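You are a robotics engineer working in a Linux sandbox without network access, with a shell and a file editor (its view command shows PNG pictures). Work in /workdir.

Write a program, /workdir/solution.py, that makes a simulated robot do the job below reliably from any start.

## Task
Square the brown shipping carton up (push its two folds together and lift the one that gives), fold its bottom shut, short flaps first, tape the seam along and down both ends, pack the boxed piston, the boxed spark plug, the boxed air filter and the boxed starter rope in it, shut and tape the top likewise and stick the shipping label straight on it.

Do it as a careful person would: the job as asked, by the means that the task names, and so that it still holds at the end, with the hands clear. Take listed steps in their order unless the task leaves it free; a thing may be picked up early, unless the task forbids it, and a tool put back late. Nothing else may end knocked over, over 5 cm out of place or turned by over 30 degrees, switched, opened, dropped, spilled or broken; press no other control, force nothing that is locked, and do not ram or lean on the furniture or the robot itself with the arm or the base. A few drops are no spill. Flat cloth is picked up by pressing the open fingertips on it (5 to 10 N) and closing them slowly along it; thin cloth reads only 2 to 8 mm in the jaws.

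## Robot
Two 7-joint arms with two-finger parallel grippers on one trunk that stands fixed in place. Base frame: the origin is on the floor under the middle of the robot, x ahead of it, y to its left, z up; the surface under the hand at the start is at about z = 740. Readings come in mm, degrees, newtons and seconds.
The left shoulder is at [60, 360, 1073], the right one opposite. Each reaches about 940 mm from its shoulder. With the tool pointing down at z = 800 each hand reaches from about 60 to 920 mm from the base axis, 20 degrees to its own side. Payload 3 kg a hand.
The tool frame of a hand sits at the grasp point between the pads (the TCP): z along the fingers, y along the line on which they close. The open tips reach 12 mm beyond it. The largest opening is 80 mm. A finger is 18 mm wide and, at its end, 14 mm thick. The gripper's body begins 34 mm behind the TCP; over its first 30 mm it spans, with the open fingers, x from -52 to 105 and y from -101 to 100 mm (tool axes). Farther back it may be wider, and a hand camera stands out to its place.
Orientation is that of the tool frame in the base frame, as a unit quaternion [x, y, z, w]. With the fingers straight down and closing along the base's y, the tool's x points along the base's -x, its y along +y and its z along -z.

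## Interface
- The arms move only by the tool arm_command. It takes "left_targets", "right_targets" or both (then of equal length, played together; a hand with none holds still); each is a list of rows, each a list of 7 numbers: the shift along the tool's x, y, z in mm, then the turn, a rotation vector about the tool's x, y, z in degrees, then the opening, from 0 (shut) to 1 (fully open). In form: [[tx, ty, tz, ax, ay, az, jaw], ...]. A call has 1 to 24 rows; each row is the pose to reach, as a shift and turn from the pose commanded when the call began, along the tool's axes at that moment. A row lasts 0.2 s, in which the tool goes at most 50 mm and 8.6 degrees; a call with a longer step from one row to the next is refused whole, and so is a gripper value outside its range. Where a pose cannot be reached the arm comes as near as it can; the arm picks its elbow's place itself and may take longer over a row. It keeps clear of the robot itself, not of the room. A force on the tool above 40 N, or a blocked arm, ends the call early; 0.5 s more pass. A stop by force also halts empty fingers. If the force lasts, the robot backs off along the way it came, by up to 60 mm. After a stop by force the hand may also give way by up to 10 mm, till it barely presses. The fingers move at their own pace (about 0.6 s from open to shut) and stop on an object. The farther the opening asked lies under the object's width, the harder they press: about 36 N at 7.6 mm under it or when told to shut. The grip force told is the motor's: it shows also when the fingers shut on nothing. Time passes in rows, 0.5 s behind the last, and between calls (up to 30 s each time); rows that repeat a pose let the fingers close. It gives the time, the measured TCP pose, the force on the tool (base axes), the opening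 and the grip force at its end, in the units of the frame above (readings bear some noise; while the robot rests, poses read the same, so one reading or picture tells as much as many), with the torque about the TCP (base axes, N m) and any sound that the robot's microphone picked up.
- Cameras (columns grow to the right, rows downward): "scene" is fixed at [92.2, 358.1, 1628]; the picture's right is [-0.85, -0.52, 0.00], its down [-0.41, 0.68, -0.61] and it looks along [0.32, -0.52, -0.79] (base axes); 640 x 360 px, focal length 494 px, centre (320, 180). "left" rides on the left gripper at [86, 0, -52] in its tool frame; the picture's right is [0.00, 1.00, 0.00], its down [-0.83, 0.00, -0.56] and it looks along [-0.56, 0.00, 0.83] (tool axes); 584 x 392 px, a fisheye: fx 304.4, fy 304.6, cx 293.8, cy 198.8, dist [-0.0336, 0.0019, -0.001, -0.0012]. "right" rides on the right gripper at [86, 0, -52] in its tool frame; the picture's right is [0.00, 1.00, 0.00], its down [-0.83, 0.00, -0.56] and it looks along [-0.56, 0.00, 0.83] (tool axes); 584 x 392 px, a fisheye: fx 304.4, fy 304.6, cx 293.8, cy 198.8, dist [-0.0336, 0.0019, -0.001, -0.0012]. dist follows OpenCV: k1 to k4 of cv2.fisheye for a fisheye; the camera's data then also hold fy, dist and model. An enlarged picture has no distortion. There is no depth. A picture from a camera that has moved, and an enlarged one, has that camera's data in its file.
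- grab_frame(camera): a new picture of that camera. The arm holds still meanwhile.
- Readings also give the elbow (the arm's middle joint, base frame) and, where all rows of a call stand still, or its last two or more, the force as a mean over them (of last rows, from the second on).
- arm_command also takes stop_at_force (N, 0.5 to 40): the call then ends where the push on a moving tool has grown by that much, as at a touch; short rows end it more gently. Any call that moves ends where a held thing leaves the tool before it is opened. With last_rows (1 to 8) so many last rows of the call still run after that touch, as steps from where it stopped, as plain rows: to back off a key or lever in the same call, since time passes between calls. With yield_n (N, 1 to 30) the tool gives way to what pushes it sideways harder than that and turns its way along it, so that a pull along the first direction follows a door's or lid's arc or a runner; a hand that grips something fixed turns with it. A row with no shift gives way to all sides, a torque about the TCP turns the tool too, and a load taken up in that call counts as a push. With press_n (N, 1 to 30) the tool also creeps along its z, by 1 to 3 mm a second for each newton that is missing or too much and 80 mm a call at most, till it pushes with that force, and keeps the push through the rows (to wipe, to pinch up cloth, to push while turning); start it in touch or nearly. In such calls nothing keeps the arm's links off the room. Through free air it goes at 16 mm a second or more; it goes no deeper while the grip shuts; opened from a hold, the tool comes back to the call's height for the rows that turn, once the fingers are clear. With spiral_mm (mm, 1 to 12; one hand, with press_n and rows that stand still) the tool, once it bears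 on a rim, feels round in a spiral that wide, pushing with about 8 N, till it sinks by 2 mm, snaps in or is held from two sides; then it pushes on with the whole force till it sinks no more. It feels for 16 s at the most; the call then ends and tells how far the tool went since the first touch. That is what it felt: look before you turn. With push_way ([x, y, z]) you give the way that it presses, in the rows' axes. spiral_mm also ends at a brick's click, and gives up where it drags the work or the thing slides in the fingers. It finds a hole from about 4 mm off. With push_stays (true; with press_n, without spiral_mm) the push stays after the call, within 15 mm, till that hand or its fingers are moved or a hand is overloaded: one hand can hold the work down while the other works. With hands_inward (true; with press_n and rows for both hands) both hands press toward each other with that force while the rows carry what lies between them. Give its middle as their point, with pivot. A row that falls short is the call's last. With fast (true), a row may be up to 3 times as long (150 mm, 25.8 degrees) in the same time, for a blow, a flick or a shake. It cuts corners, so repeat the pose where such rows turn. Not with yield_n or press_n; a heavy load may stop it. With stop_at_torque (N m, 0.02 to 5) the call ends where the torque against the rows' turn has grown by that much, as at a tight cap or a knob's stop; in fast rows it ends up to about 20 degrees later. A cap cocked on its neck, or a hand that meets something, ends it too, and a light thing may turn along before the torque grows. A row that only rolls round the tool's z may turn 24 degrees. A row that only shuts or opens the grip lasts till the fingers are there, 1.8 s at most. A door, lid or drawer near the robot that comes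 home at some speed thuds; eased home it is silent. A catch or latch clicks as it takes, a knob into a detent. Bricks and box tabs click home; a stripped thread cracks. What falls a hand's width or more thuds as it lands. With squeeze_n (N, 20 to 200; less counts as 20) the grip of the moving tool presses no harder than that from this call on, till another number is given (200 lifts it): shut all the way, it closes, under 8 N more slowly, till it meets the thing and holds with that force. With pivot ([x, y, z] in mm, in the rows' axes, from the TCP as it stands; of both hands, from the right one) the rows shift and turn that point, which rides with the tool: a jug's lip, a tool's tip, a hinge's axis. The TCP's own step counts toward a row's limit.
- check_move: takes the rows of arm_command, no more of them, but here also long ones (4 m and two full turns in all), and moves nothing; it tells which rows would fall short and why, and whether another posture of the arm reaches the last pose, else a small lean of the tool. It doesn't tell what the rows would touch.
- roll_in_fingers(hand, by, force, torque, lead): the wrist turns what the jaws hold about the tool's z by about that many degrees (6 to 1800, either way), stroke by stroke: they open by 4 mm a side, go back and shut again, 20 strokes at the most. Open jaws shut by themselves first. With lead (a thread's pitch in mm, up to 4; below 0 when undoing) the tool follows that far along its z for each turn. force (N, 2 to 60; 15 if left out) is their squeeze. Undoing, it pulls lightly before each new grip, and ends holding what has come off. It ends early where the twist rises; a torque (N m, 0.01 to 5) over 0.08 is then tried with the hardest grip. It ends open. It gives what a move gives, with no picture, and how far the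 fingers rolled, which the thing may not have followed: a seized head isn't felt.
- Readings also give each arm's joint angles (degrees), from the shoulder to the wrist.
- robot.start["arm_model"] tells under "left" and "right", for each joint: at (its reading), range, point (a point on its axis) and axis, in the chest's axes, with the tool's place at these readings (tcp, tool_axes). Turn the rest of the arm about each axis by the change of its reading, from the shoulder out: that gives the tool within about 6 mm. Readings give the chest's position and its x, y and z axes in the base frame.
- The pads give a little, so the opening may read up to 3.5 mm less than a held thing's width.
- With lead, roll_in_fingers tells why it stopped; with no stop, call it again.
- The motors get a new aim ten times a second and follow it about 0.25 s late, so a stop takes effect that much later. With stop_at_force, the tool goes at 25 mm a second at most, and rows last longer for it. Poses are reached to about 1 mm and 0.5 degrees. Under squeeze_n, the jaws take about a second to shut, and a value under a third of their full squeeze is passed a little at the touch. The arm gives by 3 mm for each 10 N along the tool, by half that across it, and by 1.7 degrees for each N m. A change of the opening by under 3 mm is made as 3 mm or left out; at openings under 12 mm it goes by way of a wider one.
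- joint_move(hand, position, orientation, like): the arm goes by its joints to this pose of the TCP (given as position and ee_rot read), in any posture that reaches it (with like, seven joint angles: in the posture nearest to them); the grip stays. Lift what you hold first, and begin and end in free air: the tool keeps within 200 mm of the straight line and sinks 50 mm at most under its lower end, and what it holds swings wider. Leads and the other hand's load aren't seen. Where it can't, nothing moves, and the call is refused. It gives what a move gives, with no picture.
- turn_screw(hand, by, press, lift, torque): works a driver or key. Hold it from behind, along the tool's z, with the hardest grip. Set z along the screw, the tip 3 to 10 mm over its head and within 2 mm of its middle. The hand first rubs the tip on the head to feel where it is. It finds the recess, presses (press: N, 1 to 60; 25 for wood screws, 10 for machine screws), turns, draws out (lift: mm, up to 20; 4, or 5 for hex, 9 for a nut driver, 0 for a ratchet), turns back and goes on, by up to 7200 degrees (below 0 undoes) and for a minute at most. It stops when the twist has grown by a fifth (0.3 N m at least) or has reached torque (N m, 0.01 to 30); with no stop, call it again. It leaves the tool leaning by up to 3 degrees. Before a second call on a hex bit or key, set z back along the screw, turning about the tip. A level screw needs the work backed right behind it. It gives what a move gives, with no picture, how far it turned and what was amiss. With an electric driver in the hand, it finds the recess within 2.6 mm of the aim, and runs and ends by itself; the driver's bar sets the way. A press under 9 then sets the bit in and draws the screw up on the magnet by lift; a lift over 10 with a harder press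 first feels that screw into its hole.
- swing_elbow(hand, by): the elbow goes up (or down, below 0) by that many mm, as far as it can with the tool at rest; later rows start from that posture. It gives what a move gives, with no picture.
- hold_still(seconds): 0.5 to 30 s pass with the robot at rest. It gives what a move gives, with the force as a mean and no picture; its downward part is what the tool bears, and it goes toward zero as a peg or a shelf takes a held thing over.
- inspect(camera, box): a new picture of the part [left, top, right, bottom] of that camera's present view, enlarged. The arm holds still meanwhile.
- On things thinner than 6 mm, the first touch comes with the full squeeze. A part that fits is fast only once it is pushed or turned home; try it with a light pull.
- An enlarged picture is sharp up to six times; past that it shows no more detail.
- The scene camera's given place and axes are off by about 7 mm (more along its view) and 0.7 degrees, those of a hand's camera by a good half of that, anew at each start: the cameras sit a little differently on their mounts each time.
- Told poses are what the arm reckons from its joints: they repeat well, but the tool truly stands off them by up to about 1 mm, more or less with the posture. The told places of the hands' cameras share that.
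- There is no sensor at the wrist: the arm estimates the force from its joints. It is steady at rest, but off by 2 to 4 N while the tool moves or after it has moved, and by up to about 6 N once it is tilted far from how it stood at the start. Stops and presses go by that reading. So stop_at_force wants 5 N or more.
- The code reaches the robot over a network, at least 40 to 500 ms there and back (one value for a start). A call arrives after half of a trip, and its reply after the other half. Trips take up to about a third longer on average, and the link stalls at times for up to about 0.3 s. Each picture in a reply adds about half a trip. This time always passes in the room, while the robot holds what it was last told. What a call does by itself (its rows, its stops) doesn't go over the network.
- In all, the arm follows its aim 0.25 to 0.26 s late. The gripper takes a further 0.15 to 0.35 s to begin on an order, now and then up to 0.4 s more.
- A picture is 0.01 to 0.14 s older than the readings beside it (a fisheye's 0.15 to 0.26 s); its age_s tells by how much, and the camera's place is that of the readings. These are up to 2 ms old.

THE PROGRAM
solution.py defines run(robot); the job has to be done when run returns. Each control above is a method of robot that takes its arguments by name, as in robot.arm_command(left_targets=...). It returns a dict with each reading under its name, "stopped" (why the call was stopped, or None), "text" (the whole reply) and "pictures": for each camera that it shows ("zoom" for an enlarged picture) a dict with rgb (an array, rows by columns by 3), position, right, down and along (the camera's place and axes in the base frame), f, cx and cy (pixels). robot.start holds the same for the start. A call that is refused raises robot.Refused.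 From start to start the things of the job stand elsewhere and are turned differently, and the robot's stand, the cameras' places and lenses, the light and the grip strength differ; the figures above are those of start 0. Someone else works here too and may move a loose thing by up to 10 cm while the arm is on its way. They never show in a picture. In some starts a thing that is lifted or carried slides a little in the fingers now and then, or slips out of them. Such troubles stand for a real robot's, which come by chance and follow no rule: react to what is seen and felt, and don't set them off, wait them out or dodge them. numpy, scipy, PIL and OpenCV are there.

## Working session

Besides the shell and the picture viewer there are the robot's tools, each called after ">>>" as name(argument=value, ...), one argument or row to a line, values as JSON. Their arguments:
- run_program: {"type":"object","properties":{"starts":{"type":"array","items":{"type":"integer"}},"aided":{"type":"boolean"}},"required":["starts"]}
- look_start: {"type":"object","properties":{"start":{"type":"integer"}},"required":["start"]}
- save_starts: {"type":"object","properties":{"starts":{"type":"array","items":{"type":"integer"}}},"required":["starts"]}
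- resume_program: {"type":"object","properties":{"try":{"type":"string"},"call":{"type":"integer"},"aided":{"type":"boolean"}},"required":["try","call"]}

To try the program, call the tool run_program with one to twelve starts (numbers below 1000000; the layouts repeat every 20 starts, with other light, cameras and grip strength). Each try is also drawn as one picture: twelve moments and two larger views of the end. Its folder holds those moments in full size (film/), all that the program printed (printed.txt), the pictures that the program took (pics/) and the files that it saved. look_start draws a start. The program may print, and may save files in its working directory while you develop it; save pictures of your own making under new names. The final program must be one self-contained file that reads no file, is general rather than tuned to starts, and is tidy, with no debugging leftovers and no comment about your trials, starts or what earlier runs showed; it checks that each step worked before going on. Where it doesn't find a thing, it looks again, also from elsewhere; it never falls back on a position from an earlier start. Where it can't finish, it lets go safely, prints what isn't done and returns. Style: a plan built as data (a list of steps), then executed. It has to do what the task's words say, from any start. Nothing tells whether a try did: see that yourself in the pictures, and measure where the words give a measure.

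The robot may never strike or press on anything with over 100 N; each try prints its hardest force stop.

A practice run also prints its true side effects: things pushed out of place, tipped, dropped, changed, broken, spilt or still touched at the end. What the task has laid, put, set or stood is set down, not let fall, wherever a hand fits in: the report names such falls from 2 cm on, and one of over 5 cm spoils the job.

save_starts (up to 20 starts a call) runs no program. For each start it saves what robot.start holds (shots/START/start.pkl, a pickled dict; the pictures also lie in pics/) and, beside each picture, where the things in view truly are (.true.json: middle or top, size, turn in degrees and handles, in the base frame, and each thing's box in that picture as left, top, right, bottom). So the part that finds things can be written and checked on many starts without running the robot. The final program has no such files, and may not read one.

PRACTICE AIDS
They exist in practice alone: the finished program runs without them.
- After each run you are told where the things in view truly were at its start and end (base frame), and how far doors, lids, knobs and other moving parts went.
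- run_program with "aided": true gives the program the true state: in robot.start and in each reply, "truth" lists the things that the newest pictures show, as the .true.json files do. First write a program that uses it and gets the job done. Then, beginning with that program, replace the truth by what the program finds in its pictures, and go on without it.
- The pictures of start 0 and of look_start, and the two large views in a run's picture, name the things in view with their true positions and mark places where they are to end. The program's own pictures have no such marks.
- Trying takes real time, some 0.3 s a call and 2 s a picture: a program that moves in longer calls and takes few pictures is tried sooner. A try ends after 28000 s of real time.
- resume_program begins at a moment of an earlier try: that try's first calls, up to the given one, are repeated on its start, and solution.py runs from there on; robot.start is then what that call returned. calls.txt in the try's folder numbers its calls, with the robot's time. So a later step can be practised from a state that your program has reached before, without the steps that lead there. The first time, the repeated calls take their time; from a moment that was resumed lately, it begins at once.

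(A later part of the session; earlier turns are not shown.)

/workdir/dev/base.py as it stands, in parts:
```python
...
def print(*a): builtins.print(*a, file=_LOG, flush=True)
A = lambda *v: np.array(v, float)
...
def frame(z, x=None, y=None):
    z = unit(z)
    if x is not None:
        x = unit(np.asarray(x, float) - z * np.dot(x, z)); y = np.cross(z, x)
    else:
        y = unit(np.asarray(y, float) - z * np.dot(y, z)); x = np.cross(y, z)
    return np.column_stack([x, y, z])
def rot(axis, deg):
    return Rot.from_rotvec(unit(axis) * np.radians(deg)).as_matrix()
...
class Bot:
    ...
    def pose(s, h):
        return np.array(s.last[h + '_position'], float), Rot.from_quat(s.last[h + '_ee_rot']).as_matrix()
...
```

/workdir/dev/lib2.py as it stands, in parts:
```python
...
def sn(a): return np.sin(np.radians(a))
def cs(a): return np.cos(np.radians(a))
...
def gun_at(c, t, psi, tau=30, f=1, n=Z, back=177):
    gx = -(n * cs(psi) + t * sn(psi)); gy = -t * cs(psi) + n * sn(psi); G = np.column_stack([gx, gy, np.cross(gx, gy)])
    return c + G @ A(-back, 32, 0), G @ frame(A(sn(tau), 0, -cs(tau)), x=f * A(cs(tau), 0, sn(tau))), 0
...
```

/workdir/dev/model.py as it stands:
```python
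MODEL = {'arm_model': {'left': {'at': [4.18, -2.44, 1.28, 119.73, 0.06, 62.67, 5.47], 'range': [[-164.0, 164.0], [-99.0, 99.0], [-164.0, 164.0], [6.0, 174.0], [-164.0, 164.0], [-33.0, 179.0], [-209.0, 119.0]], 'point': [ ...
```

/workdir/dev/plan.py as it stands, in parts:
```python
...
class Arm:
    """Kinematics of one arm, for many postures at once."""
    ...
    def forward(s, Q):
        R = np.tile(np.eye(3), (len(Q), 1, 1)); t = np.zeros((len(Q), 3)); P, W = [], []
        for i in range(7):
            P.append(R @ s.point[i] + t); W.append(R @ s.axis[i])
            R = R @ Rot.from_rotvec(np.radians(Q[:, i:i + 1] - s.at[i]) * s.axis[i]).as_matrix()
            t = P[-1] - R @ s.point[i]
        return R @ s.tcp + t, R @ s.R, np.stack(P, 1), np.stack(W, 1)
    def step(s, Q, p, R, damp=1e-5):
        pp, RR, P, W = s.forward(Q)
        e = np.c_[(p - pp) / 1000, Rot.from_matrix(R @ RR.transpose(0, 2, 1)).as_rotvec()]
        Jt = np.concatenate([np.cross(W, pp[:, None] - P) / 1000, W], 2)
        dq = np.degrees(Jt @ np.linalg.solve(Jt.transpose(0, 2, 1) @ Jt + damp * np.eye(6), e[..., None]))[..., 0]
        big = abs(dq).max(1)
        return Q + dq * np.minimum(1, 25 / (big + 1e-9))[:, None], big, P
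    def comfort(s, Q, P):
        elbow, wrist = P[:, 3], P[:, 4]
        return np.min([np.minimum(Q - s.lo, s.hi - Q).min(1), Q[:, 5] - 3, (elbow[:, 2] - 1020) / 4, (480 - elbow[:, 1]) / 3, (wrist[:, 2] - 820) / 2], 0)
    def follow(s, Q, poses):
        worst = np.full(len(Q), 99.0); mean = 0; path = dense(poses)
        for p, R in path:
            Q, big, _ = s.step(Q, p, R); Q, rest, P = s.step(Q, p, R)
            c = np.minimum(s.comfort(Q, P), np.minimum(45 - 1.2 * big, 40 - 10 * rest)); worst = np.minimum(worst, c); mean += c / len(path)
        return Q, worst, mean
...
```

```bash
cd /workdir; cat > dev/coll.py <<'EOF'
import os; os.chdir('/workdir/tmp')
for f in ('base','model','plan','lib2'): exec(open(f'/workdir/dev/{f}.py').read())
from builtins import print
def spheres(arm, Q):
    p,R,P,W = arm.forward(Q); S=[]
    def line(a,b,r,n): S.extend((a+(b-a)*k, r) for k in np.linspace(0,1,n))
    line(P[:,1],P[:,2],68,6); line(P[:,3]-40*W[:,3],P[:,3]+40*W[:,3],60,2)
    f0=P[:,4]-384*W[:,4]; line(f0,P[:,4],60,8); line(P[:,4]-45*W[:,5],P[:,4]+45*W[:,5],55,2)
    T=lambda *v: p+R@A(*v)
    line(T(0,0,-245),T(0,0,-125),50,4); line(T(0,-72,-68),T(0,72,-68),34,5)
    S+= [(T(96,0,-65),24),(T(60,0,-80),20),(T(-40,0,-64),22),(T(0,25,-15),22),(T(0,-25,-15),22)]
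    return np.stack([s[0] for s in S],1), np.array([s[1] for s in S],float)
def gunballs(c,t,psi):
    gx=-(Z*cs(psi)+t*sn(psi)); gy=-t*cs(psi)+Z*sn(psi)
    L=[(0,0,28),(-40,5,28),(-106,60,58),(-170,32,18),(-210,32,18),(-250,32,18),(-285,32,18)]
    return np.array([c+a*gx+b*gy for a,b,r in L]), np.array([r for a,b,r in L],float)
def mast(S,r): return (np.hypot(S[...,0],S[...,1])-r-40).min(-1)
def starts(arm, pose, n=200):
    Q = np.random.default_rng(0).uniform([-120,-60,-120,50,-160,10,-200],[120,70,120,165,160,170,110],(n,7))
    for i in range(30):
        Q,big,P = arm.step(Q,*pose[:2],1e-2 if i<15 else 1e-5); Q=np.clip(Q,arm.lo,arm.hi)
    return Q[big<.1]
def trace(arm,Q,poses):
    out=[Q]; worst=np.full(len(Q),99.)
    for a,b in zip(poses,poses[1:]):
        Q,w,_=arm.follow(Q,[a,b]); out.append(Q); worst=np.minimum(worst,w)
    return np.stack(out,1),worst
def gap(Sa,ra,Sb,rb):
    return (np.linalg.norm(Sa[:,None,:,None]-Sb[None,:,None],axis=-1)-ra[:,None]-rb).min((2,3))
RA,LA=Arm(MODEL,'right'),Arm(MODEL,'left')
EOF
cat > dev/t5.py <<'EOF'
exec(open('/workdir/dev/coll.py').read())
t=-Y
for cx,cy in ((440,-195),(490,-195),(440,-250),(490,-250)):
 for top in (930,849):
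  for tau,f in ((0,-1),(0,1),(24,1)):
    c=A(cx,cy,top); way=[(-160,40,0),(-160,-60,0),(-135,-60,0),(-135,12,0),(-85,12,0),(0,12,15),(135,12,55),(135,-65,55),(160,-65,25)]
    poses=[gun_at(c+l*t+z*Z,t,psi,tau,f) for l,z,psi in way]
    Q=starts(RA,poses[0])
    if not len(Q): print(cx,cy,top,tau,f,'none'); continue
    Tr,w=trace(RA,Q,poses); k=np.argsort(-w)[:25]; k=k[w[k]>8]
    if not len(k): print(cx,cy,top,tau,f,'low',w.max()); continue
    Tr,w=Tr[k],w[k]; SR=[spheres(RA,Tr[:,i]) for i in range(len(way))]
    best=[]
    for l0 in (0,60):
     for d in (-50,50):
      for lean in (30,45):
        ax=rot(Z,d)@X; back=np.cross(Z,ax); back=back if back[0]<0 else -back
        R=frame(-Z*cs(lean)-back*sn(lean),x=-back); p=c+l0*t-R@A(-8.7,0,12.4)
        QL=starts(LA,(p,R),80); P=LA.forward(QL)[2]; cf=LA.comfort(QL,P); SL,rl=spheres(LA,QL); ok=(cf>10)&(mast(SL,rl)>30)
        if not ok.any(): continue
        G=np.min([gap(*SR[i],SL[ok],rl) for i in range(5)],0); i,j=np.unravel_index(G.argmax(),G.shape)
        best.append((int(G.max()),l0,d,lean,int(w[i]),Tr[i,0].round(),QL[ok][j].round()))
    best.sort(key=lambda x:-x[0]); print(cx,cy,top,tau,f,*best[0],[x[:4] for x in best[1:3]])
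EOF
time python3 dev/t5.py
```

```text
440 -195 930 0 -1 14 60 50 30 26 [ -2.  47.  44.  74.  38. 134.  63.] [  82.   32.  -25.  108.    4.   15. -160.] [(-11, 0, -50, 45), (-18, 60, -50, 45)]
440 -195 930 0 1 22 60 50 30 14 [  -6.   50.   51.   75.   35.  132. -113.] [ -96.  -32.  153.  108.    7.   15. -162.] [(-7, 0, -50, 45), (-19, 0, 50, 45)]
440 -195 930 24 1 23 0 -50 45 8 [ -11.   43.   60.   78.   16.  122. -120.] [ 29.  53.  56.  83. -78. 100. -45.] [(23, 60, 50, 30), (10, 0, -50, 30)]
440 -195 849 0 -1 19 60 -50 45 33 [ 35.  46. -12.  72.  52. 146.  37.] [ 71.  57.  -4.  65. -39.  78. -56.] [(15, 0, -50, 45), (9, 0, -50, 30)]
440 -195 849 0 1 16 0 -50 45 11 [  -7.   57.   52.   77.   26.  127. -119.] [ 69.  45.  -3.  86. -43.  71. -51.] [(-7, 0, -50, 30), (-9, 60, -50, 45)]
440 -195 849 24 1 41 60 -50 45 10 [ -13.   49.   61.   85.    9.  114. -123.] [ 71.  57.  -4.  65. -39.  78. -56.] [(38, 0, -50, 45), (12, 0, -50, 30)]
490 -195 930 0 -1 -1 0 50 30 24 [ 18.  54.  13.  50.  56. 150.  63.] [ -92.  -32.  145.  112.   31.   14. -186.] [(-13, 0, 50, 45), (-14, 60, 50, 45)]
490 -195 930 0 1 4 60 50 30 8 [  -4.   67.   64.   55.   27.  136. -100.] [  75.   35.  -22.  101.    7.   17. -166.] [(-1, 0, 50, 30), (-13, 0, 50, 45)]
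490 -195 930 24 1 29 60 50 30 11 [  -2.   52.   56.   59.   13.  130. -118.] [  75.   35.  -22.  101.    7.   17. -166.] [(15, 0, 50, 30), (-12, 0, 50, 45)]
490 -195 849 0 -1 -20 0 50 45 25 [  8.  60.  32.  55.  37. 140.  59.] [ -13.   81.   76.  111. -133.   55. -102.] [(-21, 60, 50, 45), (-25, 60, 50, 30)]
490 -195 849 0 1 -20 0 50 45 8 [   2.   65.   46.   57.   28.  137. -115.] [ -13.   81.   76.  111. -133.   55. -102.] [(-21, 60, 50, 45), (-25, 60, 50, 30)]
490 -195 849 24 1 18 0 -50 45 9 [  -5.   55.   56.   68.    8.  122. -123.] [ 75.  50. -17.  80. -34.  66. -59.] [(6, 60, -50, 45), (0, 0, -50, 30)]
440 -250 930 0 -1 7 60 50 30 25 [ -2.  39.  35.  80.  38. 139.  54.] [  82.   39.  -24.   95.    5.   21. -158.] [(4, 60, -50, 30), (3, 0, -50, 30)]
440 -250 930 0 1 15 60 50 30 12 [ -13.   45.   50.   82.   33.  134. -119.] [  82.   39.  -24.   95.    5.   21. -158.] [(-1, 0, 50, 30), (-7, 0, -50, 45)]
440 -250 930 24 1 27 0 -50 45 10 [ -22.   40.   65.   85.   14.  123. -124.] [ 71.  49.  -4.  68. -40.  83. -60.] [(16, 60, 50, 30), (15, 0, 50, 30)]
440 -250 849 0 -1 42 60 -50 30 31 [ 36.  42. -18.  79.  45. 148.  27.] [ 46.  79.  63.  42. -87.  97. -56.] [(28, 0, -50, 45), (9, 0, -50, 30)]
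440 -250 849 0 1 26 0 -50 45 9 [ -14.   53.   53.   84.   24.  128. -122.] [ 71.  55.  -4.  68. -40.  78. -56.] [(2, 60, 50, 30), (-10, 0, -50, 30)]
440 -250 849 24 1 38 0 -50 45 8 [ -22.   46.   64.   92.    8.  115. -127.] [ 40.  68.  53.  65. -85. 100. -46.] [(22, 60, -50, 30), (12, 0, -50, 30)]
490 -250 930 0 -1 -1 0 50 30 18 [  6.  48.  24.  61.  44. 148.  58.] [  59.   33.   -6.  102.  -16.   17. -150.] [(-12, 0, 50, 45), (-12, 60, 50, 45)]
490 -250 930 0 1 -1 0 50 30 11 [  -4.   53.   44.   63.   35.  142. -114.] [  59.   33.   -6.  102.  -16.   17. -150.] [(-8, 60, 50, 30), (-12, 0, 50, 45)]
490 -250 930 24 1 26 60 50 30 9 [ -12.   47.   58.   69.   12.  130. -123.] [  77.   43.  -23.   87.    9.   24. -164.] [(15, 0, 50, 30), (-11, 0, 50, 45)]
490 -250 849 0 -1 -1 60 50 30 31 [ 14.  51.  12.  64.  40. 146.  45.] [  67.   50.  -12.   86.   -5.   17. -153.] [(-2, 0, -50, 30), (-7, 0, -50, 45)]
490 -250 849 0 1 4 60 50 30 8 [ -10.   64.   55.   67.   21.  135. -115.] [  67.   50.  -12.   86.   -5.   17. -153.] [(-18, 60, 50, 45), (-19, 0, 50, 45)]
490 -250 849 24 1 28 0 -50 45 8 [ -15.   53.   61.   77.    4.  122. -126.] [ 77.  62. -21.  60. -26.  74. -65.] [(13, 60, 50, 30), (7, 0, -50, 30)]
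real	0m30.901s
user	0m29.486s
sys	0m1.432s
```

```bash
cd /workdir; cat > dev/t6.py <<'EOF'
exec(open('/workdir/dev/coll.py').read())
import sys
def leaf(S,r,x0):
    # worst-case leaflet: face from x0 at the table leaning back 27 deg, top 1005, y -510..30
    x,y,z=S[...,0],S[...,1],S[...,2]
    d=np.max([(x0+(z-740)*.51-x)*.89, z-1005, y-30, -510-y],0)
    return (d-r).min(-1)
for yaw in (210,225,240,255):
 t=rot(Z,yaw)@X; h=np.cross(t,Z)
 for cx,cy,x0 in ((430,-195,630),(510,-195,780)):
  for top in (930,849):
   for tau,f in ((0,-1),(20,-1),(24,1)):
    c=A(cx,cy,top); way=[(-160,40,0),(-160,-60,0),(-135,-60,0),(-135,12,0),(-85,12,0),(0,12,15),(135,12,55),(135,-65,55),(160,-65,25)]
    poses=[gun_at(c+l*t+z*Z,t,psi,tau,f) for l,z,psi in way]
    Q=starts(RA,poses[0]); tag=f'{yaw} {cx} {top} {tau} {f}:'
    if not len(Q): print(tag,'none'); continue
    Tr,w=trace(RA,Q,poses); SR=[spheres(RA,Tr[:,i]) for i in range(len(way))]
    w=np.minimum(w,np.min([mast(*s) for s in SR],0)/3); k=np.argsort(-w)[:20]; k=k[w[k]>min(15,w.max()-4)]
    Tr,w=Tr[k],w[k]; SR=[spheres(RA,Tr[:,i]) for i in range(len(way))]
    GB=[gunballs(c+l*t+z*Z,t,psi) for l,z,psi in way]
    lf=min(min(leaf(s[0],s[1],x0).min() for s in SR), min(leaf(*g,x0) for g in GB))
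    col=min((np.hypot(g[0][:,0]-60,g[0][:,1]+360)-g[1]-85).min() for g in GB)
    best=[]
    for l0 in (10,60):
     for d,lean in ((0,0),(-45,30),(-45,45),(45,30),(45,45)):
        ax=rot(Z,d)@h; back=np.cross(Z,ax); back=back if back@h>0 else -back
        R=frame(-Z*cs(lean)-back*sn(lean),x=-back); p=c+l0*t-R@A(-8.7,0,12.4)
        QL=starts(LA,(p,R),60); P=LA.forward(QL)[2]; cf=LA.comfort(QL,P); SL,rl=spheres(LA,QL); ok=(cf>12)&(mast(SL,rl)>30)
        if not ok.any(): continue
        G=np.min([np.minimum(gap(*SR[i],SL[ok],rl),gap(GB[i][0][None],GB[i][1],SL[ok],rl)) for i in range(5)],0)
        best.append((int(G.max()),l0,d,lean))
    best.sort(key=lambda x:-x[0]); print(tag,'reach',int(w.max()),'leaf',int(lf),'col',int(col),best[:2])
EOF
time python3 dev/t6.py
```

```text
210 430 930 0 -1: reach 13 leaf 10 col -35 [(64, 60, -45, 45), (44, 60, -45, 30)]
210 430 930 20 -1: reach 4 leaf 57 col -35 [(75, 60, -45, 45), (60, 60, -45, 30)]
210 430 930 24 1: reach 0 leaf 57 col -35 [(77, 60, -45, 45), (63, 60, -45, 30)]
210 430 849 0 -1: reach 15 leaf -26 col -35 [(64, 60, -45, 45), (48, 60, 0, 0)]
210 430 849 20 -1: reach 6 leaf 18 col -35 [(75, 60, -45, 45), (60, 60, -45, 30)]
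210 430 849 24 1: reach -1 leaf 20 col -35 [(77, 60, -45, 45), (63, 60, -45, 30)]
210 510 930 0 -1: reach 25 leaf 72 col 44 [(64, 60, -45, 45), (44, 60, -45, 30)]
210 510 930 20 -1: reach 14 leaf 117 col 44 [(75, 60, -45, 45), (60, 60, -45, 30)]
210 510 930 24 1: reach 8 leaf 119 col 44 [(77, 60, -45, 45), (63, 60, -45, 30)]
210 510 849 0 -1: reach 28 leaf 35 col 44 [(37, 60, -45, 45), (33, 10, -45, 45)]
210 510 849 20 -1: reach 17 leaf 80 col 44 [(75, 60, -45, 45), (60, 60, -45, 30)]
210 510 849 24 1: reach 6 leaf 83 col 44 [(77, 60, -45, 45), (63, 60, -45, 30)]
225 430 930 0 -1: reach 28 leaf -7 col 44 [(33, 10, -45, 45), (28, 60, -45, 45)]
225 430 930 20 -1: reach 20 leaf 62 col 44 [(66, 60, -45, 45), (60, 60, -45, 30)]
225 430 930 24 1: reach 15 leaf 75 col 44 [(74, 60, -45, 45), (63, 60, -45, 30)]
225 430 849 0 -1: reach 29 leaf -44 col 44 [(33, 10, -45, 45), (29, 60, -45, 30)]
225 430 849 20 -1: reach 21 leaf 2 col 44 [(75, 60, -45, 45), (60, 60, -45, 30)]
225 430 849 24 1: reach 15 leaf 14 col 44 [(77, 60, -45, 45), (63, 60, -45, 30)]
225 510 930 0 -1: reach 34 leaf 54 col 115 [(21, 60, 45, 30), (3, 10, -45, 45)]
225 510 930 20 -1: reach 31 leaf 101 col 115 [(35, 10, -45, 45), (25, 60, -45, 45)]
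225 510 930 24 1: reach 25 leaf 113 col 115 [(77, 60, -45, 45), (59, 60, -45, 30)]
225 510 849 0 -1: reach 31 leaf 17 col 115 [(53, 60, -45, 45), (33, 10, -45, 45)]
225 510 849 20 -1: reach 34 leaf 65 col 115 [(28, 10, -45, 45), (21, 60, 45, 30)]
225 510 849 24 1: reach 25 leaf 76 col 115 [(77, 60, -45, 45), (63, 60, -45, 30)]
240 430 930 0 -1: reach 37 leaf -6 col 133 [(38, 60, -45, 30), (33, 10, -45, 45)]
240 430 930 20 -1: reach 36 leaf 65 col 133 [(41, 10, -45, 45), (40, 60, -45, 30)]
240 430 930 24 1: reach 33 leaf 75 col 133 [(63, 60, -45, 30), (41, 10, -45, 45)]
240 430 849 0 -1: reach 37 leaf -43 col 133 [(44, 60, -45, 30), (35, 60, -45, 45)]
240 430 849 20 -1: reach 36 leaf 5 col 133 [(60, 60, -45, 30), (49, 60, -45, 45)]
240 430 849 24 1: reach 30 leaf 17 col 133 [(63, 60, -45, 30), (49, 60, -45, 45)]
240 510 930 0 -1: reach 23 leaf 55 col 204 [(21, 60, 45, 30), (3, 60, 45, 45)]
240 510 930 20 -1: reach 29 leaf 104 col 204 [(21, 60, 45, 30), (18, 10, -45, 45)]
240 510 930 24 1: reach 30 leaf 116 col 204 [(24, 10, -45, 45), (21, 60, 45, 30)]
240 510 849 0 -1: reach 14 leaf 18 col 204 [(5, 10, 0, 0), (4, 10, -45, 45)]
240 510 849 20 -1: reach 30 leaf 68 col 204 [(41, 10, -45, 45), (40, 60, -45, 45)]
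240 510 849 24 1: reach 29 leaf 80 col 204 [(41, 10, -45, 45), (41, 60, -45, 45)]
255 430 930 0 -1: reach 37 leaf 12 col 178 [(17, 10, -45, 45), (0, 10, -45, 30)]
255 430 930 20 -1: reach 37 leaf 75 col 178 [(41, 10, -45, 45), (22, 60, -45, 45)]
255 430 930 24 1: reach 30 leaf 91 col 178 [(41, 10, -45, 45), (19, 10, -45, 30)]
255 430 849 0 -1: reach 37 leaf -24 col 178 [(33, 10, -45, 45), (26, 60, -45, 45)]
255 430 849 20 -1: reach 37 leaf 26 col 178 [(56, 60, -45, 30), (52, 60, -45, 45)]
255 430 849 24 1: reach 26 leaf 39 col 178 [(44, 60, -45, 30), (41, 10, -45, 45)]
255 510 930 0 -1: reach 11 leaf 74 col 258 [(10, 60, 45, 30), (-34, 10, 45, 30)]
255 510 930 20 -1: reach 27 leaf 125 col 258 [(17, 60, 45, 30), (-34, 10, 45, 30)]
255 510 930 24 1: reach 29 leaf 138 col 258 [(17, 60, 45, 30), (-34, 10, 45, 30)]
255 510 849 0 -1: reach -31 leaf 38 col 258 [(-32, 60, 45, 30), (-39, 10, 45, 45)]
255 510 849 20 -1: reach 30 leaf 88 col 258 [(10, 10, -45, 45), (1, 60, -45, 45)]
255 510 849 24 1: reach 25 leaf 101 col 258 [(1, 10, -45, 45), (-6, 10, -45, 30)]
real	0m50.835s
user	0m48.560s
sys	0m2.240s
```

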